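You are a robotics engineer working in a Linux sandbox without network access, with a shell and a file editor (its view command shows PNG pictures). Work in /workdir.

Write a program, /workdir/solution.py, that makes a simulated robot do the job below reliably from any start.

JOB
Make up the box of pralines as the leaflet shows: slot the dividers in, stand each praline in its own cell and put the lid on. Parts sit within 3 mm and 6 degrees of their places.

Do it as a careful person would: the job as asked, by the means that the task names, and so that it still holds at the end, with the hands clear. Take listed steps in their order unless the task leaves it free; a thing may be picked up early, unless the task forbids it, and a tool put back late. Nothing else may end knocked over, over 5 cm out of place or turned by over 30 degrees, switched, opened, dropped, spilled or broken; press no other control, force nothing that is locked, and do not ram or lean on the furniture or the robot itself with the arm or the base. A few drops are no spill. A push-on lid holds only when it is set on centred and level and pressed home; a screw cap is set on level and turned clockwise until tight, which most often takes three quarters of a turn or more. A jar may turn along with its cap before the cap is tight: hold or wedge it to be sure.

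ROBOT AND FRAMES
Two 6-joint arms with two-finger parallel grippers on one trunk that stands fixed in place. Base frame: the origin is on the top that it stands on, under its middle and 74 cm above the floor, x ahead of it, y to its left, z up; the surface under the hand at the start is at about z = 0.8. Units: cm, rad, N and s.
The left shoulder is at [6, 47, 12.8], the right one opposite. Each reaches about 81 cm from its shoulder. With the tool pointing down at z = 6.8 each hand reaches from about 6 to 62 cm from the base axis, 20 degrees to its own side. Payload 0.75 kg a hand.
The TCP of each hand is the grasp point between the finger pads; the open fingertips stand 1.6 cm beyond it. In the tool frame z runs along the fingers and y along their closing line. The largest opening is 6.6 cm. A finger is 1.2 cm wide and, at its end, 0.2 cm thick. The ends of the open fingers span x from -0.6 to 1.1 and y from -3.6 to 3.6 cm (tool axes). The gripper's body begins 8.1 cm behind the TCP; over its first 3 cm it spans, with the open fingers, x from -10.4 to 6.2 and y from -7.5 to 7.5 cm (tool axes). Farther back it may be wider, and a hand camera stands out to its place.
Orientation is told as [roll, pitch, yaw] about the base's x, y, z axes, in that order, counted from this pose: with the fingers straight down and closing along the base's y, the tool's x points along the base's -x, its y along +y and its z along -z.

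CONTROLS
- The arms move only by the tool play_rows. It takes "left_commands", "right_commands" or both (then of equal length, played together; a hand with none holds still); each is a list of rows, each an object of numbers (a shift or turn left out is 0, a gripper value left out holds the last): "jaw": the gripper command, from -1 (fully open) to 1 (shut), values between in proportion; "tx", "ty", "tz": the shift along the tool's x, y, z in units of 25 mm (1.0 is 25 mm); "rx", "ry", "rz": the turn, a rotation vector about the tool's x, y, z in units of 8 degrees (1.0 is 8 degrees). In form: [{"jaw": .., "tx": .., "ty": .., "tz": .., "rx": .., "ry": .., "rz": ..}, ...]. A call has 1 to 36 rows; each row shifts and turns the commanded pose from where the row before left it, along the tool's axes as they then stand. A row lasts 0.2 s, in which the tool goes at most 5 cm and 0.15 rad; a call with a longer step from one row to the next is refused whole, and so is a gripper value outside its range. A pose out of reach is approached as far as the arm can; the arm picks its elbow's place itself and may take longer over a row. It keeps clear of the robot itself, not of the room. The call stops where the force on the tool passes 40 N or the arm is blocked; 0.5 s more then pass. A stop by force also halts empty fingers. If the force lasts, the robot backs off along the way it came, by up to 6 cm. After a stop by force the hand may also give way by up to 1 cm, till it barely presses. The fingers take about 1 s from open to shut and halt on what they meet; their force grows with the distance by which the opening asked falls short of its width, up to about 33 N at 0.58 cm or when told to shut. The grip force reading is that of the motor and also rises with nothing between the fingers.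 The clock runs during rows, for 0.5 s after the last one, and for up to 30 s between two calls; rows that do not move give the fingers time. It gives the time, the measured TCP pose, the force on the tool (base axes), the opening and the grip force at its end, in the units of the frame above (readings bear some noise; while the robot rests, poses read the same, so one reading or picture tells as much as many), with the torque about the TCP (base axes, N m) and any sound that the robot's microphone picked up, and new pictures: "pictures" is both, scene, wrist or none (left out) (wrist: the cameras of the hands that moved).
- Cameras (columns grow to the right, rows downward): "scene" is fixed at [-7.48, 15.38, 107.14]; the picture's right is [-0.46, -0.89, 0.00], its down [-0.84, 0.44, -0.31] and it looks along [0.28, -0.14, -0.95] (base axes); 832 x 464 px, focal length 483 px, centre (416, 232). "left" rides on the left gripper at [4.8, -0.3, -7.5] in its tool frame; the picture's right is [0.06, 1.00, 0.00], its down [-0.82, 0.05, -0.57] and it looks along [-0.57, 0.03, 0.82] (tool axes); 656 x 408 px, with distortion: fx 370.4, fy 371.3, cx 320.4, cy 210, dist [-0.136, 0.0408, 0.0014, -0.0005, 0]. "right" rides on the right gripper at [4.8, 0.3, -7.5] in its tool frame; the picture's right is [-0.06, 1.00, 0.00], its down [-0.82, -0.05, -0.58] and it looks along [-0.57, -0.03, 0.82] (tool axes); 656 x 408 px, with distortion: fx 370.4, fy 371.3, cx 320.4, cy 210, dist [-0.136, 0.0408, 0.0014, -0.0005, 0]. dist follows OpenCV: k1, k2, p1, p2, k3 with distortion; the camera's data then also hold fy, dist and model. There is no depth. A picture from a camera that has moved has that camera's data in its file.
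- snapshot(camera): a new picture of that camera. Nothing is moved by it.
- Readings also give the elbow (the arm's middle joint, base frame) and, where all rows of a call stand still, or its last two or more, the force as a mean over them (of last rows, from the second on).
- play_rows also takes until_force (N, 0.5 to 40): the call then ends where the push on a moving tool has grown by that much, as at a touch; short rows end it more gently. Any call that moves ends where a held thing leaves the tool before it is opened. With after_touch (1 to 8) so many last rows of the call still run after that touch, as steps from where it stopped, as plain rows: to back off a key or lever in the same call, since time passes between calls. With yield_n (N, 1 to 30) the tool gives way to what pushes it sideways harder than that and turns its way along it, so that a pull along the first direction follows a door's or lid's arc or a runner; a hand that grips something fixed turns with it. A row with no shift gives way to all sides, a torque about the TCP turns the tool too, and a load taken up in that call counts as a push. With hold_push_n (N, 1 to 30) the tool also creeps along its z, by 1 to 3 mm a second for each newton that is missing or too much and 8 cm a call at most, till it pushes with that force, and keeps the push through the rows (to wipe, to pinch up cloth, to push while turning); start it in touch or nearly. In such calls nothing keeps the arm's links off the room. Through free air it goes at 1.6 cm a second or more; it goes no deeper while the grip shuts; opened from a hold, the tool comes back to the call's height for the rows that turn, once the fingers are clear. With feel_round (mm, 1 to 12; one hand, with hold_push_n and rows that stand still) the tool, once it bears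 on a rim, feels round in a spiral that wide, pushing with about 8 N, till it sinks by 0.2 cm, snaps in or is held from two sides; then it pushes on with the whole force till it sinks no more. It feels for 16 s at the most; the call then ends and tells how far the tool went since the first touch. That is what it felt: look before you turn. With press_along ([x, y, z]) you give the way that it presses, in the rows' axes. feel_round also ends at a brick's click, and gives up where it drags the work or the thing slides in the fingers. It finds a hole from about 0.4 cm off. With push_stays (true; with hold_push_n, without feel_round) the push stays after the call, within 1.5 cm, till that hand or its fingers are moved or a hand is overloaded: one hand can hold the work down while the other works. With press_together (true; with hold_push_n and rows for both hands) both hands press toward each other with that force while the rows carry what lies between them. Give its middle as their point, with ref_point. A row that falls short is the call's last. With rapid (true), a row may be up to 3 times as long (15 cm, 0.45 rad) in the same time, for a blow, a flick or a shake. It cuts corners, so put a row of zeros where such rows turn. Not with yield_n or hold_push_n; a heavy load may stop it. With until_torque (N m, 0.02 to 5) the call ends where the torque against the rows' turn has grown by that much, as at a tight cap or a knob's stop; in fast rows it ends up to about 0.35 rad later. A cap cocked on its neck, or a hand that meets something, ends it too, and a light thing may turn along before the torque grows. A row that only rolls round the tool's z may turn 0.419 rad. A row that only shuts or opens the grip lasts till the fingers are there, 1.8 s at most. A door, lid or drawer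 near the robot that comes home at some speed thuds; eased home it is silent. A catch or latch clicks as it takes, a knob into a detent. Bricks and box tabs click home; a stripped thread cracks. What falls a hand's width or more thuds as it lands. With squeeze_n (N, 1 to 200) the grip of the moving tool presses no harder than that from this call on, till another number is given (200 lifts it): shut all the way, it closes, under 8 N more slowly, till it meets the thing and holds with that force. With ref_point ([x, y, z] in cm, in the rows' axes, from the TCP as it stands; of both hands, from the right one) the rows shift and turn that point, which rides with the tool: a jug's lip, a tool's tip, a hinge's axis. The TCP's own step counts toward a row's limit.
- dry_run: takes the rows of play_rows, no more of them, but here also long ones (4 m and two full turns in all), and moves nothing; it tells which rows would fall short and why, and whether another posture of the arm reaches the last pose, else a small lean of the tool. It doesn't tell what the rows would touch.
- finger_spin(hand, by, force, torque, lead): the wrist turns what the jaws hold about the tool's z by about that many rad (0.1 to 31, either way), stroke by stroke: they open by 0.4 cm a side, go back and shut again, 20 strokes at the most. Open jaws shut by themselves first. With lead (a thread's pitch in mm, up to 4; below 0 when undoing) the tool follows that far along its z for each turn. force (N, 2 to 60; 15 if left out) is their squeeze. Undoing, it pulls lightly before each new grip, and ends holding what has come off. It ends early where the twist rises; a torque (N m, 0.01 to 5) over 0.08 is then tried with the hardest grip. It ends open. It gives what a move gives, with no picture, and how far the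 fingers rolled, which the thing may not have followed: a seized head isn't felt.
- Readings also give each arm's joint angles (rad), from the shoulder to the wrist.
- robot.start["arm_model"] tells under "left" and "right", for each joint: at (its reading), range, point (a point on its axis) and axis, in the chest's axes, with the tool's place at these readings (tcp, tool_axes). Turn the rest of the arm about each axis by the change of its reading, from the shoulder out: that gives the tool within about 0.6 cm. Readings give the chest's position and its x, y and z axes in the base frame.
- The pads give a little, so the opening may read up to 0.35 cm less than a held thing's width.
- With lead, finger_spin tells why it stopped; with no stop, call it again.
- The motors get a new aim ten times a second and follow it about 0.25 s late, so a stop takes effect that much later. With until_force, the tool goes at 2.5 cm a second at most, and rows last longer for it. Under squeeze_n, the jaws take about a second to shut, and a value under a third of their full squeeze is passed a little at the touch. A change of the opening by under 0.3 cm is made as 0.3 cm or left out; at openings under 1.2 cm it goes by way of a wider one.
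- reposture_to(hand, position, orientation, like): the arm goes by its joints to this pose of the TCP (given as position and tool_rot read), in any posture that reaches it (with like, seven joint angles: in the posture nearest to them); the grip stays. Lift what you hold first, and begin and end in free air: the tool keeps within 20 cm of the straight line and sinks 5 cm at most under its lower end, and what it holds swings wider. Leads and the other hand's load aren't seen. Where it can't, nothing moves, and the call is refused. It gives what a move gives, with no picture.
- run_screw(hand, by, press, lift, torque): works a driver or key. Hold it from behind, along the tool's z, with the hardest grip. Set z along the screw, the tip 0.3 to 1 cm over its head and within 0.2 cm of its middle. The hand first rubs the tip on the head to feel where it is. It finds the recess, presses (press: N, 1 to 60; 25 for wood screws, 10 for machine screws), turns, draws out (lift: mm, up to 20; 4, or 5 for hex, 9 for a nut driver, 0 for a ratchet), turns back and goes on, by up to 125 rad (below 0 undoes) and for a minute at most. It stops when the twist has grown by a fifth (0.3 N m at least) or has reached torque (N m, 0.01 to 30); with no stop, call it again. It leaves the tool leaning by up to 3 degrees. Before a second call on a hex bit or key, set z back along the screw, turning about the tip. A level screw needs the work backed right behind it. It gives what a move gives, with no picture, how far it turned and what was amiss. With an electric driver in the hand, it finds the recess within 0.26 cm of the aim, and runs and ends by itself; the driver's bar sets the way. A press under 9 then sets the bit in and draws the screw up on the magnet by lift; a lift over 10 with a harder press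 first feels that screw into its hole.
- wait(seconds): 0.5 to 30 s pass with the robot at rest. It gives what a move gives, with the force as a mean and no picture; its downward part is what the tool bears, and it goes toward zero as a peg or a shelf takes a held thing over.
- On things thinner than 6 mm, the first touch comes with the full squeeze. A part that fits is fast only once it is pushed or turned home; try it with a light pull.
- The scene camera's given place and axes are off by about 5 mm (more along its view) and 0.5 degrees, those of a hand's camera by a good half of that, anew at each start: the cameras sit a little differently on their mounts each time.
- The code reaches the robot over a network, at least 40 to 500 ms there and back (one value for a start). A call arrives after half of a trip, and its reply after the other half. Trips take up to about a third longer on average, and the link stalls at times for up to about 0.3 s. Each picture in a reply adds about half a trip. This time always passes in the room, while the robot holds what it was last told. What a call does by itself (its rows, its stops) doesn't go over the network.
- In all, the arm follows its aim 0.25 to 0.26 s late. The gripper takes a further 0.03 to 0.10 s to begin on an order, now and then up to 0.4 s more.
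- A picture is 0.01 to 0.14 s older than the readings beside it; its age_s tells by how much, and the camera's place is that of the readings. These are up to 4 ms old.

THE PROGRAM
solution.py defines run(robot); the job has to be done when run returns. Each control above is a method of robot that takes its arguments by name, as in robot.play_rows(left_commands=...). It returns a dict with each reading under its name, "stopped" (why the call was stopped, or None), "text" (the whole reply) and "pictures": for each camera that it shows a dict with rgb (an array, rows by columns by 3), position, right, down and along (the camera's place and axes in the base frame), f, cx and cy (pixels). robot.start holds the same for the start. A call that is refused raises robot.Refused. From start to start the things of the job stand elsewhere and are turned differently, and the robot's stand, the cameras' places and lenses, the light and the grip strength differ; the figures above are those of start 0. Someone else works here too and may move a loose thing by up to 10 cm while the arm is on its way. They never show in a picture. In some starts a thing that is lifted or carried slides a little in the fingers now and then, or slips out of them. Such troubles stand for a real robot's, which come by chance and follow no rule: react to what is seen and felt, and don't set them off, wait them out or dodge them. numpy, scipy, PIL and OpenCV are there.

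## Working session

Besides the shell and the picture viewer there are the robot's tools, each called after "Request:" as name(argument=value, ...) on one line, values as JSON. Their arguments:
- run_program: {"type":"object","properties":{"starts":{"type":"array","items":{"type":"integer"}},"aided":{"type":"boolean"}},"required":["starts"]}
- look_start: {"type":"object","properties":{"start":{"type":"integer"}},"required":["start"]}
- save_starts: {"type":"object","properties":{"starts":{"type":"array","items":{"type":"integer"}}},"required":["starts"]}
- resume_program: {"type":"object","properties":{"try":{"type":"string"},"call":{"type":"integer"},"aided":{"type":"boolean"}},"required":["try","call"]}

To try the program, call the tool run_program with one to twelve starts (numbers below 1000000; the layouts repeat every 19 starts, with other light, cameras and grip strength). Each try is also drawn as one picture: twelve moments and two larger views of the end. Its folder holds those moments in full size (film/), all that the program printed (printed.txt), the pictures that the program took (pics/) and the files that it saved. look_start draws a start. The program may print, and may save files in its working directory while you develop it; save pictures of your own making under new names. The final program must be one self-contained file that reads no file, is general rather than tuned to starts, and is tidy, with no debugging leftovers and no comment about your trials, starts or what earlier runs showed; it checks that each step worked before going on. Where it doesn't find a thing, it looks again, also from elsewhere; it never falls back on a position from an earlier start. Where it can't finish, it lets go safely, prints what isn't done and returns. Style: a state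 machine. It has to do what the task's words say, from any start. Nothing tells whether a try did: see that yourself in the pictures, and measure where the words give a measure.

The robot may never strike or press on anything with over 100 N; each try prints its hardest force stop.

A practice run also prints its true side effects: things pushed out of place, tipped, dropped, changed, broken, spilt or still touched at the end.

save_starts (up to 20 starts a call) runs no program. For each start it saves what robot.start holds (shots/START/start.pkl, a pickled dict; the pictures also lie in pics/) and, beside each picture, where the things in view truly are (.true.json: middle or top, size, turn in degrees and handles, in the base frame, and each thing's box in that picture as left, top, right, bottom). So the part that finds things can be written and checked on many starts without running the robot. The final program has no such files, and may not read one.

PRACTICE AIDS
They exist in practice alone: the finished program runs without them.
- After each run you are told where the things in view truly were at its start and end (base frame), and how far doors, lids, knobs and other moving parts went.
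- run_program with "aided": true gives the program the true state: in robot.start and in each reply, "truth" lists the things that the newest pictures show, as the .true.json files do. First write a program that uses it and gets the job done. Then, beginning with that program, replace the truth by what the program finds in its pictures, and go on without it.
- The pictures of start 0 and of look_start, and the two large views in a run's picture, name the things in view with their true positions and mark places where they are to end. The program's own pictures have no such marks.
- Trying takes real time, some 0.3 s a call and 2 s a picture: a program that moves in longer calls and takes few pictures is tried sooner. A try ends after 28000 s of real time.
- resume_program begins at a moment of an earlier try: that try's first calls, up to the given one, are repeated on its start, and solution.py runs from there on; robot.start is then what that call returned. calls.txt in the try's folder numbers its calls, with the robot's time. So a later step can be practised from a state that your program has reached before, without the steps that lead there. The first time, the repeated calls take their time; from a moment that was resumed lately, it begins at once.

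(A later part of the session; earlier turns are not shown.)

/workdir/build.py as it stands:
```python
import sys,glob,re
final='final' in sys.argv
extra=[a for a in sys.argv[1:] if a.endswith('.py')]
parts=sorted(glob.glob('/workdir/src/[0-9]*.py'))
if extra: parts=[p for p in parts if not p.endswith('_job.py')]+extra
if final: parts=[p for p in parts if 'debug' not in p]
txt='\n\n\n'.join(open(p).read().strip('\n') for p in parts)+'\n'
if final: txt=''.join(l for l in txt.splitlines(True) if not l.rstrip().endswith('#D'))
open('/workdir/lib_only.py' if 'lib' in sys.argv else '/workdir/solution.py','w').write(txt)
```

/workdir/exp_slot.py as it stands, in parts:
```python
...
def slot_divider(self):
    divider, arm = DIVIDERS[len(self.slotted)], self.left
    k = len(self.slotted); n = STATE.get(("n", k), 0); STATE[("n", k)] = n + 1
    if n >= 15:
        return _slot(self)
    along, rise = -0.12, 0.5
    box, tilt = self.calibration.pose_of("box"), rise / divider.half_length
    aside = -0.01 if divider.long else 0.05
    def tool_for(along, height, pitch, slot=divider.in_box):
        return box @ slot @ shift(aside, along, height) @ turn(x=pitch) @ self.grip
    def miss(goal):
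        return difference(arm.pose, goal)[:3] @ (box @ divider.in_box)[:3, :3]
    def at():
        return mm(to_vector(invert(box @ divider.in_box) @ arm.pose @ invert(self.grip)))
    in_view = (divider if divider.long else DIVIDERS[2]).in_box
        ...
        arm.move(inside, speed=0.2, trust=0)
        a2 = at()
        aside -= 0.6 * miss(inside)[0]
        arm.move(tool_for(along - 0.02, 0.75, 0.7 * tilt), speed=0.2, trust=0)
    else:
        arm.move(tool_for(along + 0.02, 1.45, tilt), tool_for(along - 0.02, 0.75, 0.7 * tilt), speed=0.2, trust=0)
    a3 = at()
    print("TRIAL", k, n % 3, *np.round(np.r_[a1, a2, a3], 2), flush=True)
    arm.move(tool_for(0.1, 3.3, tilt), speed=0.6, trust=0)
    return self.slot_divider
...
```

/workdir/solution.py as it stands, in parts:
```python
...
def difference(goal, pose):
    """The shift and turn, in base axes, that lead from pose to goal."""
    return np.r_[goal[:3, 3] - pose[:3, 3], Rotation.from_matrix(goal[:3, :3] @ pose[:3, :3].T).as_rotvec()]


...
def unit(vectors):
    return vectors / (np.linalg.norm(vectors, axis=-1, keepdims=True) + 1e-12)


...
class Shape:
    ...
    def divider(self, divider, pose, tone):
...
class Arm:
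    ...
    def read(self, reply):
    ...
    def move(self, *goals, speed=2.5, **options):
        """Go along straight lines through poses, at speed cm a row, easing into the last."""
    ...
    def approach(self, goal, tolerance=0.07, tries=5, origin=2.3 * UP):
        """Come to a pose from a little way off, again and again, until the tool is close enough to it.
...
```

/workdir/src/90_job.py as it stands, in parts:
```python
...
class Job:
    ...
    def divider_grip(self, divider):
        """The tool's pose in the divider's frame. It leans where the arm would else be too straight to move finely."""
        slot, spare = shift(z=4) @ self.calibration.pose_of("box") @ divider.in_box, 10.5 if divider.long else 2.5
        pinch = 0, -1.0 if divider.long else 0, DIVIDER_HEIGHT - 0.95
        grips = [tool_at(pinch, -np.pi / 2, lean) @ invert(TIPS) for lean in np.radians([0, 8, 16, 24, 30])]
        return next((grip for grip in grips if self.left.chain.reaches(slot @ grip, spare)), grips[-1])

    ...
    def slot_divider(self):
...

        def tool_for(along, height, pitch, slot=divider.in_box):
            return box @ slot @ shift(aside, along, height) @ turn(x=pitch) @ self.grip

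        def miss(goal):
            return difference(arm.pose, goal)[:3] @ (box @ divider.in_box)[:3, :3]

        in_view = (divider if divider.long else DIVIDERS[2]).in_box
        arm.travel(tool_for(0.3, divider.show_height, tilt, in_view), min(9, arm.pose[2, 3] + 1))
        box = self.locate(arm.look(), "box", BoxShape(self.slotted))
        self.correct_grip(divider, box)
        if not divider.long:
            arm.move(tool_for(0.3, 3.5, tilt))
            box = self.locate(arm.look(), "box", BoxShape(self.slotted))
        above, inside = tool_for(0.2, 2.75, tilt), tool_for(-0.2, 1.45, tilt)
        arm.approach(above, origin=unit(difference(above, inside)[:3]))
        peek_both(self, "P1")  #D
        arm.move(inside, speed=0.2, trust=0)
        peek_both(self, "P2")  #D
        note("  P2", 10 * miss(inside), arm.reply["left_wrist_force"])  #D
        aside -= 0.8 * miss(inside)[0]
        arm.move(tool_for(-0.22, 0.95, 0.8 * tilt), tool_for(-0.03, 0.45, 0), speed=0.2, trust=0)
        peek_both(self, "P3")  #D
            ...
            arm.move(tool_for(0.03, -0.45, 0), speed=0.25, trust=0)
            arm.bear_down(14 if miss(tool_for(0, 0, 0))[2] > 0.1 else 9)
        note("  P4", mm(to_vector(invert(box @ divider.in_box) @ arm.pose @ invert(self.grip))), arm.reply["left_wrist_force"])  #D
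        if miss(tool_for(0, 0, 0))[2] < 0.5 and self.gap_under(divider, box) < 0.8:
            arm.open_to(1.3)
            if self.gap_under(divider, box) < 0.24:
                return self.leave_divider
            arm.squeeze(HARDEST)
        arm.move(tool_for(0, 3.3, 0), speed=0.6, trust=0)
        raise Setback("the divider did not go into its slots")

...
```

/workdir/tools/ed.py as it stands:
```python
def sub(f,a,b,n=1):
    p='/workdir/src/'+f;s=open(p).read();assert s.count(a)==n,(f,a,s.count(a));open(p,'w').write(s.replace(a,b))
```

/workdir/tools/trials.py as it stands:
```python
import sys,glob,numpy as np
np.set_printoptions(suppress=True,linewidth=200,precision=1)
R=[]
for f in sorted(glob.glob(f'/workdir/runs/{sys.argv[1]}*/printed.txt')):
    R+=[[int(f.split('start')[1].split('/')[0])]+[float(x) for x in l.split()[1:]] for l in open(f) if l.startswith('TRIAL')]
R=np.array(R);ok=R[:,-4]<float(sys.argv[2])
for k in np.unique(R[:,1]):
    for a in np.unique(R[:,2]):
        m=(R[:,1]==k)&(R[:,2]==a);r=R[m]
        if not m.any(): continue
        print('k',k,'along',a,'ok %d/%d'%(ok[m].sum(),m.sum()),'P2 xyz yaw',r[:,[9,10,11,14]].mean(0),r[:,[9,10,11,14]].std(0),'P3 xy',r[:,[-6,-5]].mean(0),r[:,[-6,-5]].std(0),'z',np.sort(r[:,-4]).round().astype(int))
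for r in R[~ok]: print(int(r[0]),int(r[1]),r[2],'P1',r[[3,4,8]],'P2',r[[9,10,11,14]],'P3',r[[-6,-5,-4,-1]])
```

```bash
cd /workdir && python tools/trials.py 047 10.3; grep -E "^Setback" runs/047*/printed.txt | sort | uniq -c; grep -E "watch|TRIAL|  P[234]|Setback|leave" runs/047_start76005/printed.txt | cut -c1-130 | sed -n 32,50p
```

```text
k 0.0 along 0.0 ok 18/20 P2 xyz yaw [-0.3 -0.1 13.8  0. ] [0.5 0.7 1.  0.2] P3 xy [-0.2 -0.8] [0.7 0.6] z [ 5  5  5  5  6  6  6  6  6  6  6  7  7  7  8  8  9  9 12 12]
k 0.0 along 1.0 ok 8/20 P2 xyz yaw [ 1.  -1.7 16.7  0.1] [0.8 1.3 2.1 0.1] P3 xy [ 1.1 -2.3] [1.1 2. ] z [ 4  4  7  7  8  8  9  9 10 11 11 11 12 13 13 13 13 14 15 15]
k 0.0 along 2.0 ok 18/20 P2 xyz yaw [ 0.   1.7 27.9  0.1] [0.4 0.4 0.7 0.1] P3 xy [ 0.4 -0.5] [0.8 0.7] z [ 5  5  6  6  6  7  7  7  7  7  8  8  8  8  8  8  9 10 13 14]
k 1.0 along 0.0 ok 15/20 P2 xyz yaw [ 0.2 -0.2 14.4 -0. ] [0.7 1.2 2.5 0.2] P3 xy [ 0.5 -0.3] [0.8 1.5] z [ 2  5  5  6  6  6  6  6  7  7  8  8  8  9  9 11 12 13 13 14]
k 1.0 along 1.0 ok 16/20 P2 xyz yaw [ 0.3 -1.4 16.5  0. ] [0.6 1.1 1.6 0.2] P3 xy [ 0.4 -1.4] [0.6 1.6] z [ 3  4  5  5  6  7  7  7  8  8  9  9  9  9  9 10 11 12 13 16]
k 1.0 along 2.0 ok 9/20 P2 xyz yaw [-0.1  1.9 27.6  0.1] [0.4 0.5 1.  0.1] P3 xy [ 0.6 -1. ] [0.9 1.5] z [ 3  5  5  6  7  7  8  8  9 11 12 12 12 12 13 13 14 15 15 16]
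19006 0 1.0 P1 [0.5 3.1 0.2] P2 [ 2.4 -3.1 18.9 -0.1] P3 [ 1.7 -3.9 10.9  0.2]
19006 0 0.0 P1 [-0.6  2.3 -0.1] P2 [-0.9  0.8 14.4  0.4] P3 [-0.6 -0.2 12.3  0.4]
19006 0 1.0 P1 [0.  2.4 0. ] P2 [ 1.2 -3.9 18.4  0.2] P3 [ 1.5 -5.6 10.4  0.2]
19006 1 2.0 P1 [-0.5  2.5  0.1] P2 [-0.5  2.5 27.9  0.1] P3 [-0.1 -1.2 10.7 -0.1]
57017 0 1.0 P1 [-0.1  2.9 -0. ] P2 [ 2.6 -3.8 20.4 -0. ] P3 [ 1.8 -6.4 14.7  0.2]
57017 0 1.0 P1 [ 0.   2.8 -0. ] P2 [ 0.1 -0.6 14.  -0.1] P3 [ 1.4 -1.4 13.1 -0.1]
57017 0 1.0 P1 [0.3 3.6 0.1] P2 [ 0.3 -1.5 15.3 -0.1] P3 [ 1.9 -1.5 13.1 -0.3]
57017 0 1.0 P1 [-0.   2.3  0. ] P2 [ 0.8 -1.6 14.3 -0. ] P3 [ 1.3 -2.3 13.4 -0.4]
57017 1 0.0 P1 [-0.9  2.   0.1] P2 [-0.2 -0.3 13.5  0.1] P3 [ 1.8 -0.7 12.  -0.3]
57017 1 1.0 P1 [ 0.9  2.7 -0.1] P2 [ 0.4 -3.1 19.2  0.1] P3 [ 1.3 -5.  12.8 -0.1]
57017 1 2.0 P1 [-0.2  1.4  0.3] P2 [-0.2  1.4 27.2  0.3] P3 [ 2.3  0.1 12.8 -0.4]
57017 1 2.0 P1 [0.4 1.1 0. ] P2 [ 0.4  1.1 29.5  0. ] P3 [ 0.7 -2.9 12.9  0. ]
57017 1 0.0 P1 [-0.5  2.  -0.2] P2 [ 1.1 -0.9 18.5 -0.1] P3 [ 1.   0.2 13.2 -0.1]
57017 1 2.0 P1 [-0.3  2.2  0.2] P2 [-0.3  2.2 26.9  0.2] P3 [ 1.7 -0.1 15.4 -0.2]
57017 1 1.0 P1 [ 0.2  3.6 -0.3] P2 [-0.9 -0.  13.8  0.4] P3 [-0.7  0.2 11.5  0.3]
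57017 1 2.0 P1 [ 0.6  1.4 -0. ] P2 [ 0.6  1.4 28.4 -0. ] P3 [ 2.3 -0.  15.5 -0.3]
76001 0 1.0 P1 [-0.5  3.9 -0. ] P2 [ 1.7 -2.1 18.8  0. ] P3 [ 1.6 -3.1 10.7  0.3]
76001 0 1.0 P1 [0.7 3.1 0. ] P2 [ 2.3 -2.6 18.9  0.2] P3 [ 1.5 -3.6 11.7  0.6]
76001 0 1.0 P1 [-0.6  3.8  0.1] P2 [ 0.8 -1.6 18.6  0.2] P3 [ 1.4 -3.1 11.  -0.1]
76001 1 2.0 P1 [-0.9  2.6  0.1] P2 [-0.9  2.6 26.1  0.1] P3 [ 1.3 -0.4 12.3 -0.5]
76005 0 1.0 P1 [0.2 2.4 0.1] P2 [ 1.8 -4.1 20.3  0. ] P3 [ 1.5 -5.2 13.3  0.4]
76005 0 2.0 P1 [ 0.2  1.6 -0.1] P2 [ 0.2  1.6 28.1 -0.1] P3 [ 0.4 -1.  12.5 -0.1]
76005 0 0.0 P1 [0.2 1.8 0.3] P2 [-0.2 -0.2 14.3 -0.3] P3 [ 0.5 -0.4 11.9 -0.3]
76005 0 1.0 P1 [-1.   3.2 -0.2] P2 [ 1.4 -2.6 15.7  0.2] P3 [ 3.  -2.8 13.8  0.1]
76005 0 1.0 P1 [-0.9  3.1 -0.1] P2 [ 1.8  0.8 17.8 -0.2] P3 [ 3.2  1.3 14.8  0.2]
76005 0 2.0 P1 [-0.2  2.   0.2] P2 [-0.2  2.  28.4  0.2] P3 [ 2.7  0.8 14.3 -0. ]
76005 1 0.0 P1 [-0.2  2.   0.3] P2 [ 1.6 -1.3 17.6 -0.5] P3 [ 2.7 -1.  14.2 -0.3]
76005 1 1.0 P1 [-0.3  2.7  0.1] P2 [ 0.8 -0.8 16.2  0. ] P3 [ 1.  -0.6 12.1  0. ]
76005 1 2.0 P1 [0.2 1.9 0.1] P2 [ 0.2  1.9 27.9  0.1] P3 [ 2.  -2.1 11.6  0.1]
76005 1 2.0 P1 [-0.3  2.1  0.2] P2 [-0.3  2.1 29.1  0.2] P3 [ 1.3 -4.2 12.3 -0.3]
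76005 1 0.0 P1 [-0.5  2.   0. ] P2 [ 0.5 -0.5 17.3 -0.1] P3 [ 0.9 -3.2 11.1 -0.2]
76005 1 2.0 P1 [-0.4  1.8  0.2] P2 [-0.4  1.8 27.8  0.2] P3 [ 1.3 -3.2 15.7 -0.2]
76005 1 0.0 P1 [-0.2  2.1 -0.1] P2 [ 0.  -2.4 17.2 -0.1] P3 [-0.1 -3.7 13.1  0.2]
76005 1 1.0 P1 [-0.8  3.5 -0. ] P2 [-0.2 -2.8 18.2  0. ] P3 [-0.3 -3.5 15.6 -0.3]
76005 1 2.0 P1 [-0.2  1.3 -0.2] P2 [-0.2  1.3 28.5 -0.2] P3 [-0.3 -3.5 14.2  0.1]
76005 1 2.0 P1 [0.3 2.8 0.1] P2 [ 0.3  2.8 26.1  0.1] P3 [ 0.1 -2.7 12.5  0. ]
      5 runs/047_start57017/printed.txt:Setback: the divider did not go into its slots
      1 runs/047_start57017/printed.txt:Setback: the left arm was stopped: row 9 (row 9: the arm is stretched; short by 0.4 cm and 0.0 rad)
     19 runs/047_start57017/printed.txt:Setback: the left hand did not get to its place
     24 runs/047_start76005/printed.txt:Setback: the divider did not go into its slots
      1 runs/047_start76005/printed.txt:Setback: the left hand did not get to its place
TRIAL 0 2 -0.16 1.98 28.36 3.54 -0.1 0.18 -0.16 1.98 28.36 3.54 -0.1 0.18 2.66 0.81 14.31 2.36 -0.01 -0.02
  watch 0.87 138 slip [1.24 0.87 1.75] at [-3.3   4.15 30.51  5.59  0.01 -0.29]
  P2 [3.94 2.89 2.52] [-6.7, 15.2, 6.0]
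  P3 [ 4.51  1.1  10.23] [7.1, -8.4, 6.3]
  P4 [ 4.9   0.49 14.67 -0.86 -1.06 -0.02] [7.1, -8.4, 6.3]
Setback: the divider did not go into its slots
  watch 0.99 148 slip [1.35 1.51 4.49] at [-3.52  3.55 33.97  7.73  0.1  -0.04]
  P2 [ 0.29  0.19 -0.51] [-2.3, 6.7, 3.1]
  P3 [-0.23 -0.6  -1.32] [9.9, -15.6, -4.0]
  P4 [ 0.28 -2.34  1.73 -0.97 -0.18 -0.05] [-0.9, 4.0, 14.2]
  watch 0.99 159 slip [ 1.38 -0.36  0.7 ] at [-0.02 -0.97  1.35 -0.27  0.14 -0.01]
  watch 0.97 156 slip [ 1.39 -0.61  0.85] at [-0.02 -1.06  1.19 -0.12  0.12 -0.  ]
STATE leave_divider 201 407.0
  watch 0.97 152 slip [ 0.59 -0.45  0.05] at [-3.11  5.05 31.42  3.6   1.5  -0.4 ]
TRIAL 1 0 -0.19 2.02 26.45 3.84 0.32 0.29 1.59 -1.34 17.6 3.26 -0.22 -0.49 2.73 -1.01 14.15 2.33 -0.27 -0.3
  watch 0.99 149 slip [ 0.03 -0.32 -0.37] at [-1.61  1.79 34.83  2.92  1.19 -0.39]
TRIAL 1 1 -0.27 2.74 26.59 3.4 -0.03 0.1 0.76 -0.81 16.23 3.28 -0.12 0.04 0.98 -0.58 12.05 2.57 0.07 0.02
  watch 1.0 162 slip [ 1.07 -3.67 -1.06] at [ 0.61  3.35 31.48  2.07 -0.26  0.03]
TRIAL 1 2 0.16 1.9 27.9 3.41 0.21 0.09 0.16 1.9 27.9 3.41 0.21 0.09 1.99 -2.15 11.62 2.41 -0.06 0.07
```

```bash
cd /workdir && cat > /tmp/e.py <<'E'
exec(open('tools/ed.py').read())
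sub('90_job.py','10.5 if divider.long else 2.5','4 if divider.long else 2.5')
s=open('exp_slot.py').read()
s=s.replace("    along, rise = -0.12, 0.5\n","    along, rise = (0.07, 0.13, 0.2)[n % 3], -0.5\n")
a=s.index("    above, inside =");b=s.index("    arm.move(tool_for(0.1, 3.3")
s=s[:a]+'''    above, inside = tool_for(-0.2, 2.75, tilt), tool_for(along, 1.45, tilt)
    arm.approach(above, origin=unit(difference(above, inside)[:3]))
    a1 = at()
    arm.move(inside, speed=0.2, trust=0)
    a2 = at()
    aside -= 0.6 * miss(inside)[0]
    arm.move(tool_for(along + 0.02, 0.75, 0.7 * tilt), speed=0.2, trust=0)
    a3 = at()
    print("TRIAL", k, along, *np.round(np.r_[a1, a2, a3], 2), flush=True)
'''+s[b:]
s=s.replace("tool_for(0.1, 3.3","tool_for(0, 3.3").replace("tool_for(0.3, divider.show_height","tool_for(-0.3, divider.show_height")
open('exp_slot.py','w').write(s)
E
python /tmp/e.py; python build.py && cat exp_slot.py >> solution.py
```

```text
(no output)
```

Request:
run_program(starts=[76005,19006,57017], aided=true)

```text
start 76005: the program ran to its end; ended at 921 s after 460 calls; force stops 0; side effects: none; picture: runs/048_start76005/film.png
truly, at the start (base frame, cm): long divider middle [20.9, 21.0, 1.7], turned -90.0 degrees; long divider middle [23.7, 21.0, 1.7], turned -90.0 degrees; short divider middle [26.5, 21.0, 1.7], turned -90.0 degrees; short divider middle [29.3, 21.0, 1.7], turned -90.0 degrees; short divider middle [32.1, 21.0, 1.7], turned -90.0 degrees; dark praline middle [33.0, -33.9, 2.6], turned 144.0 degrees; dark praline middle [49.4, -21.5, 1.2], turned 129.0 degrees; dark praline middle [38.7, -50.4, 1.2], turned -10.0 degrees; dark praline middle [43.7, -24.3, 1.2], turned 51.0 degrees; cherry praline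 middle [45.7, -43.5, 1.3], turned -121.0 degrees; cherry praline middle [26.3, -49.3, 1.3], turned 65.0 degrees; cherry praline middle [26.7, -28.8, 2.7], turned 169.0 degrees; cherry praline middle [34.1, -26.1, 2.7], turned 69.0 degrees; pistachio praline middle [18.1, -28.9, 1.2], turned -99.0 degrees; pistachio praline middle [50.3, -10.5, 1.2], turned 175.0 degrees; layered praline middle [32.7, -52.0, 1.2], turned 80.0 degrees
truly, at the end (base frame, cm): long divider middle [33.0, -5.0, 2.1], turned -90.0 degrees; long divider middle [29.0, -5.1, 2.1], turned -90.0 degrees; short divider middle [26.5, 21.0, 1.7], turned -90.0 degrees; short divider middle [29.3, 21.0, 1.7], turned -90.0 degrees; short divider middle [32.1, 21.0, 1.7], turned -90.0 degrees; dark praline middle [33.0, -33.9, 2.6], turned 144.0 degrees; dark praline middle [49.4, -21.5, 1.2], turned 129.0 degrees; dark praline middle [38.7, -50.4, 1.2], turned -10.0 degrees; dark praline middle [43.7, -24.3, 1.2], turned 51.0 degrees; cherry praline middle [45.7, -43.5, 1.3], turned -121.0 degrees; cherry praline middle [26.3, -49.3, 1.3], turned 65.0 degrees; cherry praline middle [26.7, -28.8, 2.7], turned 169.0 degrees; cherry praline middle [34.1, -26.1, 2.7], turned 69.0 degrees; pistachio praline middle [18.1, -28.9, 1.2], turned -99.0 degrees; pistachio praline middle [50.3, -10.5, 1.2], turned 175.0 degrees; layered praline middle [32.7, -52.0, 1.2], turned 80.0 degrees

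start 19006: the program ran to its end; ended at 635 s after 346 calls; force stops 0; side effects: none; picture: runs/048_start19006/film.png
truly, at the start (base frame, cm): long divider middle [10.9, 26.0, 1.7], turned -90.0 degrees; long divider middle [13.7, 26.0, 1.7], turned -90.0 degrees; short divider middle [16.5, 26.0, 1.7], turned -90.0 degrees; short divider middle [19.3, 26.0, 1.7], turned -90.0 degrees; short divider middle [22.1, 26.0, 1.7], turned -90.0 degrees; dark praline middle [35.9, 2.3, 1.2], turned -173.0 degrees; dark praline middle [2.4, -22.4, 1.2], turned 40.0 degrees; dark praline middle [7.4, -10.9, 1.2], turned -153.0 degrees; cherry praline middle [24.3, -47.8, 1.3], turned 55.0 degrees; cherry praline middle [32.4, -40.7, 1.3], turned -16.0 degrees; cherry praline middle [39.3, -21.3, 1.3], turned 105.0 degrees; cherry praline middle [25.4, -28.9, 2.7], turned 44.0 degrees; pistachio praline middle [30.3, -13.8, 1.2], turned 119.0 degrees; pistachio praline middle [33.3, -25.8, 1.4], turned 90.0 degrees; layered praline middle [17.9, -31.1, 2.6], turned 165.0 degrees; layered praline middle [20.8, -21.3, 2.6], turned 154.0 degrees
truly, at the end (base frame, cm): long divider middle [22.9, -0.1, 2.1], turned -90.0 degrees; long divider middle [18.9, -0.1, 2.1], turned -90.0 degrees; short divider middle [16.5, 26.0, 1.7], turned -90.0 degrees; short divider middle [19.3, 26.0, 1.7], turned -90.0 degrees; short divider middle [22.1, 26.0, 1.7], turned -90.0 degrees; dark praline middle [35.9, 2.3, 1.2], turned -173.0 degrees; dark praline middle [2.4, -22.4, 1.2], turned 40.0 degrees; dark praline middle [7.4, -10.9, 1.2], turned -153.0 degrees; dark praline middle [17.4, -15.1, 1.4], turned 0.0 degrees; cherry praline middle [24.3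, -47.8, 1.3], turned 55.0 degrees; cherry praline middle [32.4, -40.7, 1.3], turned -16.0 degrees; cherry praline middle [39.3, -21.3, 1.3], turned 105.0 degrees; cherry praline middle [25.4, -28.9, 2.7], turned 44.0 degrees; pistachio praline middle [30.3, -13.8, 1.2], turned 119.0 degrees; pistachio praline middle [33.3, -25.8, 1.4], turned 90.0 degrees; layered praline middle [17.9, -31.1, 2.6], turned 165.0 degrees

start 57017: the program ran to its end; ended at 676 s after 343 calls; force stops 0; side effects: none; picture: runs/048_start57017/film.png
truly, at the start (base frame, cm): long divider middle [20.9, 21.0, 1.7], turned -90.0 degrees; long divider middle [23.7, 21.0, 1.7], turned -90.0 degrees; short divider middle [26.5, 21.0, 1.7], turned -90.0 degrees; short divider middle [29.3, 21.0, 1.7], turned -90.0 degrees; short divider middle [32.1, 21.0, 1.7], turned -90.0 degrees; dark praline middle [19.0, -22.2, 1.2], turned 19.0 degrees; dark praline middle [34.8, -48.7, 1.2], turned 77.0 degrees; dark praline middle [43.3, -50.9, 1.2], turned -57.0 degrees; dark praline middle [46.1, -42.0, 1.2], turned 8.0 degrees; cherry praline middle [11.8, -21.4, 1.3], turned -111.0 degrees; cherry praline middle [42.2, -18.4, 1.3], turned 144.0 degrees; cherry praline middle [23.9, -51.5, 1.3], turned -30.0 degrees; cherry praline middle [40.9, -40.5, 2.7], turned 50.0 degrees; pistachio praline middle [18.1, -35.3, 1.2], turned 41.0 degrees; pistachio praline middle [19.5, -15.4, 1.2], turned -32.0 degrees; layered praline middle [34.5, -30.1, 2.6], turned 103.0 degrees
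truly, at the end (base frame, cm): long divider middle [33.0, -5.1, 2.1], turned -90.0 degrees; long divider middle [28.9, -5.0, 2.1], turned -90.0 degrees; short divider middle [26.5, 21.0, 1.7], turned -90.0 degrees; short divider middle [29.3, 21.0, 1.7], turned -90.0 degrees; short divider middle [32.1, 21.0, 1.7], turned -90.0 degrees; dark praline middle [19.0, -22.2, 1.2], turned 19.0 degrees; dark praline middle [34.8, -48.7, 1.2], turned 77.0 degrees; dark praline middle [43.3, -50.9, 1.2], turned -57.0 degrees; dark praline middle [46.1, -42.0, 1.2], turned 8.0 degrees; cherry praline middle [11.8, -21.4, 1.3], turned -111.0 degrees; cherry praline middle [42.2, -18.4, 1.3], turned 144.0 degrees; cherry praline middle [23.9, -51.5, 1.3], turned -30.0 degrees; cherry praline middle [40.9, -40.5, 2.7], turned 50.0 degrees; pistachio praline middle [18.1, -35.3, 1.2], turned 41.0 degrees; pistachio praline middle [19.5, -15.4, 1.2], turned -32.0 degrees; layered praline middle [34.5, -30.1, 2.6], turned 103.0 degrees
```

```bash
cd /workdir && python tools/trials.py 048 10.3; grep -E "^Setback" runs/048*/printed.txt | sort | uniq -c
```

```text
k 0.0 along 0.07 ok 12/15 P2 xyz yaw [-0.1  0.1 15.7  0.1] [0.4 0.5 1.5 0.2] P3 xy [0.  0.6] [0.8 0.5] z [ 7  7  7  8  8  8  8  8  9  9  9 10 10 10 13]
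k 0.0 along 0.13 ok 8/15 P2 xyz yaw [-0.   0.6 15.2 -0. ] [0.5 0.3 1.  0.1] P3 xy [-0.2  0.5] [0.5 0.4] z [ 7  8  8  9  9 10 10 10 10 10 10 11 11 12 12]
k 0.0 along 0.2 ok 5/15 P2 xyz yaw [-0.3  0.7 16.1 -0.1] [0.5 0.3 0.7 0.1] P3 xy [-0.1  0.5] [0.5 0.3] z [ 9  9 10 10 10 10 10 10 11 11 11 11 11 11 12]
k 1.0 along 0.07 ok 15/15 P2 xyz yaw [ 0.   0.3 14.7 -0. ] [0.4 0.6 1.3 0.1] P3 xy [-0.1  0.9] [0.7 0.7] z [ 5  6  7  7  7  7  8  8  8  9  9  9  9  9 10]
k 1.0 along 0.13 ok 11/15 P2 xyz yaw [-0.3  0.5 15.4 -0. ] [0.4 0.9 0.9 0.1] P3 xy [-0.3  0.5] [0.6 0.8] z [ 7  8  9  9  9  9  9  9 10 10 10 11 12 12 12]
k 1.0 along 0.2 ok 4/15 P2 xyz yaw [ 0.   0.9 16.  -0.1] [0.6 0.5 1.2 0.2] P3 xy [-0.2  0.9] [0.6 0.6] z [ 6  9 10 10 10 10 10 11 11 11 11 12 12 12 13]
19006 0 0.2 P1 [ 0.  -1.3 -0.3] P2 [-0.3  0.6 15.   0.1] P3 [ 1.   0.3 10.4 -0. ]
19006 0 0.07 P1 [-0.6 -2.4  0.2] P2 [-0.1  0.6 15.3  0.1] P3 [-0.6  0.5 10.4 -0.1]
19006 0 0.13 P1 [ 0.1 -2.  -0.1] P2 [-0.2  0.7 15.8 -0.1] P3 [ 0.1  0.5 10.5  0.2]
19006 0 0.2 P1 [ 0.4 -2.9  0. ] P2 [-0.1  0.4 16.  -0.1] P3 [ 0.4  0.5 10.4  0.1]
19006 1 0.13 P1 [ 0.6 -2.1 -0.4] P2 [-0.5 -1.5 15.6 -0. ] P3 [-1.5 -1.2 12.2 -0.1]
19006 1 0.2 P1 [-0.8 -1.9 -0.1] P2 [ 0.1  1.4 15.6 -0.2] P3 [-0.2  1.1 10.4  0.1]
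19006 1 0.2 P1 [-0.4 -1.4 -0.1] P2 [-0.2  0.7 15.6 -0. ] P3 [ 0.8  0.8 11.   0.3]
57017 0 0.07 P1 [ 0.1 -1.9  0.3] P2 [ 0.2  0.3 15.5 -0.4] P3 [ 1.4  0.2 12.6 -0.1]
57017 0 0.07 P1 [-0.5 -1.6  0. ] P2 [-0.7 -0.5 20.4  0.2] P3 [ 0.8  1.1 10.4 -0.8]
57017 0 0.13 P1 [ 0.6 -2.1 -0.1] P2 [-0.1  0.5 15.1  0.1] P3 [-0.1  1.2 10.4 -0. ]
57017 0 0.2 P1 [-0.6 -1.6 -0.3] P2 [ 0.1  1.  16.2 -0.1] P3 [-0.5  0.8 10.4 -0.3]
57017 0 0.2 P1 [-0.  -2.4  0.1] P2 [ 0.5  1.  16.8  0.1] P3 [-0.1  0.9 10.8 -0.3]
57017 0 0.13 P1 [ 0.6 -2.7  0. ] P2 [ 0.7  0.8 14.9 -0.2] P3 [ 0.   0.8 11.4 -0.2]
57017 0 0.2 P1 [ 0.3 -2.3 -0.1] P2 [-0.5  1.2 16.2 -0.2] P3 [-0.7  1.2 11.2 -0.2]
57017 0 0.2 P1 [-0.2 -2.6 -0.1] P2 [-0.2  0.9 16.2 -0.1] P3 [-0.6  0.9 10.7 -0.1]
57017 1 0.13 P1 [-0.7 -2.5  0.3] P2 [-1.2 -1.1 16.5 -0.1] P3 [ 0.1 -0.3 11.4 -0.3]
57017 1 0.2 P1 [-0.4 -2.4 -0. ] P2 [ 0.7  1.3 15.2  0.1] P3 [-0.3  1.6 10.4 -0.3]
57017 1 0.2 P1 [ 0.3 -2.3 -0.1] P2 [-0.2  1.1 16.2 -0.3] P3 [-0.1  1.2 10.4 -0.4]
57017 1 0.2 P1 [ 0.1 -1.9  0.2] P2 [ 1.   1.3 16.8  0.4] P3 [-0.3  1.3 11.4 -0.2]
57017 1 0.2 P1 [-0.4 -1.3 -0.1] P2 [ 0.6  1.4 15.4  0. ] P3 [-0.6  1.6 10.7 -0.3]
76005 0 0.13 P1 [-0.3 -2.   0.1] P2 [ 0.2  0.7 16.5 -0. ] P3 [-0.6  0.2 11.9 -0.1]
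76005 0 0.13 P1 [-0.2 -2.1  0.1] P2 [ 0.   0.1 15.4 -0. ] P3 [ 0.9 -0.4 11.8  0.2]
76005 0 0.2 P1 [-0.2 -2.4  0.2] P2 [ 0.2  0.6 16.4 -0. ] P3 [-0.5  0.5 11.2 -0. ]
76005 0 0.13 P1 [-0.8 -2.3  0.1] P2 [-0.9  0.5 17.9 -0.1] P3 [ 0.7  0.4 11.4  0.2]
76005 0 0.2 P1 [-0.2 -2.  -0.1] P2 [-0.6  0.5 16.2 -0.2] P3 [ 0.5  0.2 11.1  0.2]
76005 0 0.2 P1 [-0.5 -1.8  0. ] P2 [-1.   0.3 17.7 -0.1] P3 [ 0.4  0.3 11.8  0.1]
76005 0 0.13 P1 [ 0.2 -1.8  0.2] P2 [-0.8 -0.1 16.2 -0.2] P3 [-0.1 -0.2 10.4 -0.3]
76005 0 0.2 P1 [ 0.  -2.4  0.3] P2 [-0.3  0.1 16.7 -0.4] P3 [-0.1  0.1 11.4 -0.4]
76005 1 0.2 P1 [ 0.4 -2.1  0.1] P2 [-0.5  0.2 16.6 -0.3] P3 [-1.1  0.1 12.3 -0.2]
76005 1 0.2 P1 [-0.  -1.5  0.1] P2 [-0.1  0.5 16.4  0. ] P3 [ 0.4  0.5 12.   0.1]
76005 1 0.13 P1 [ 0.3 -1.7 -0.2] P2 [-0.1  0.3 17.2  0.1] P3 [-1.  -0.2 11.8 -0.2]
76005 1 0.2 P1 [-0.4 -1.5  0.2] P2 [-0.7 -0.  17.9 -0.2] P3 [-0.8 -0.2 13.2 -0.1]
76005 1 0.13 P1 [-0.  -2.6  0.1] P2 [-0.7 -0.2 16.  -0. ] P3 [ 0.4 -0.2 11.8  0.1]
76005 1 0.2 P1 [ 0.3 -2.2  0.2] P2 [-0.7  0.3 17.8 -0.1] P3 [-1.2  0.1 12.  -0.2]
76005 1 0.2 P1 [ 0.4 -2.4  0.1] P2 [-0.1  0.2 17.7 -0. ] P3 [-0.9 -0.2 11.3 -0.1]
      1 runs/048_start19006/printed.txt:Setback: the divider did not go into its slots
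     14 runs/048_start76005/printed.txt:Setback: the divider did not go into its slots
```

```bash
cd /workdir && ls && wc -l src/*.py && cat exp_slot.py && cat tools/trials.py
```

```text
build.py
close.pkl
exp
exp1.py
exp2.py
exp3.py
exp4.py
exp5.py
exp_resume.py
exp_slot.py
lying.pkl
o1
o2
o3
o4
pics
probe1.pkl
probe2.pkl
room_021_start117.pkl
room_021_start120.pkl
room_021_start125.pkl
room_021_start132.pkl
room_57013.pkl
runs
shots
solution.py
solution_029.py
solution_042.py
src
src_019
src_026b
src_027
src_028
src_029
src_034
src_042
start0
t1.py
t10.py
t11.py
t12.py
t13.py
t14.py
t15.py
t16.py
t17.py
t18.py
t19.py
t2.py
t20.py
t21.py
t22.py
t23.py
t24.py
t25.py
t26.py
t27.py
t28.py
t29.py
t3.py
t30.py
t31.py
t32.py
t33.py
t34.py
t35.py
t36.py
t37.py
t38.py
t39.py
t4.py
t40.py
t41.py
t5.py
t50.py
t51.py
t52.py
t6.py
t60.py
t61.py
t62.py
t63.py
t64.py
t65.py
t66.py
t67.py
t68.py
t69.py
t7.py
t70.py
t71.py
t72.py
t73.py
t74.py
t8.py
t80.py
t81.py
t9.py
tools
v
   102 src/10_geometry.py
    53 src/15_debug.py
   201 src/20_picture.py
   216 src/30_shapes.py
   281 src/35_pralines.py
   279 src/40_arm.py
    45 src/50_calibration.py
   169 src/60_room.py
   157 src/70_planning.py
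   658 src/90_job.py
  2161 total

_slot = Job.slot_divider
def slot_divider(self):
    divider, arm = DIVIDERS[len(self.slotted)], self.left
    k = len(self.slotted); n = STATE.get(("n", k), 0); STATE[("n", k)] = n + 1
    if n >= 15:
        return _slot(self)
    along, rise = (0.07, 0.13, 0.2)[n % 3], -0.5
    box, tilt = self.calibration.pose_of("box"), rise / divider.half_length
    aside = -0.01 if divider.long else 0.05
    def tool_for(along, height, pitch, slot=divider.in_box):
        return box @ slot @ shift(aside, along, height) @ turn(x=pitch) @ self.grip
    def miss(goal):
        return difference(arm.pose, goal)[:3] @ (box @ divider.in_box)[:3, :3]
    def at():
        return mm(to_vector(invert(box @ divider.in_box) @ arm.pose @ invert(self.grip)))
    in_view = (divider if divider.long else DIVIDERS[2]).in_box
    arm.travel(tool_for(-0.3, divider.show_height, tilt, in_view), min(9, arm.pose[2, 3] + 1))
    box = self.locate(arm.look(), "box", BoxShape(self.slotted))
    self.correct_grip(divider, box)
    if not divider.long:
        arm.move(tool_for(0.3, 3.5, tilt))
        box = self.locate(arm.look(), "box", BoxShape(self.slotted))
    above, inside = tool_for(-0.2, 2.75, tilt), tool_for(along, 1.45, tilt)
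    arm.approach(above, origin=unit(difference(above, inside)[:3]))
    a1 = at()
    arm.move(inside, speed=0.2, trust=0)
    a2 = at()
    aside -= 0.6 * miss(inside)[0]
    arm.move(tool_for(along + 0.02, 0.75, 0.7 * tilt), speed=0.2, trust=0)
    a3 = at()
    print("TRIAL", k, along, *np.round(np.r_[a1, a2, a3], 2), flush=True)
    arm.move(tool_for(0, 3.3, tilt), speed=0.6, trust=0)
    return self.slot_divider
Job.slot_divider = slot_divider
import sys,glob,numpy as np
np.set_printoptions(suppress=True,linewidth=200,precision=1)
R=[]
for f in sorted(glob.glob(f'/workdir/runs/{sys.argv[1]}*/printed.txt')):
    R+=[[int(f.split('start')[1].split('/')[0])]+[float(x) for x in l.split()[1:]] for l in open(f) if l.startswith('TRIAL')]
R=np.array(R);ok=R[:,-4]<float(sys.argv[2])
for k in np.unique(R[:,1]):
    for a in np.unique(R[:,2]):
        m=(R[:,1]==k)&(R[:,2]==a);r=R[m]
        if not m.any(): continue
        print('k',k,'along',a,'ok %d/%d'%(ok[m].sum(),m.sum()),'P2 xyz yaw',r[:,[9,10,11,14]].mean(0),r[:,[9,10,11,14]].std(0),'P3 xy',r[:,[-6,-5]].mean(0),r[:,[-6,-5]].std(0),'z',np.sort(r[:,-4]).round().astype(int))
for r in R[~ok]: print(int(r[0]),int(r[1]),r[2],'P1',r[[3,4,8]],'P2',r[[9,10,11,14]],'P3',r[[-6,-5,-4,-1]])
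```

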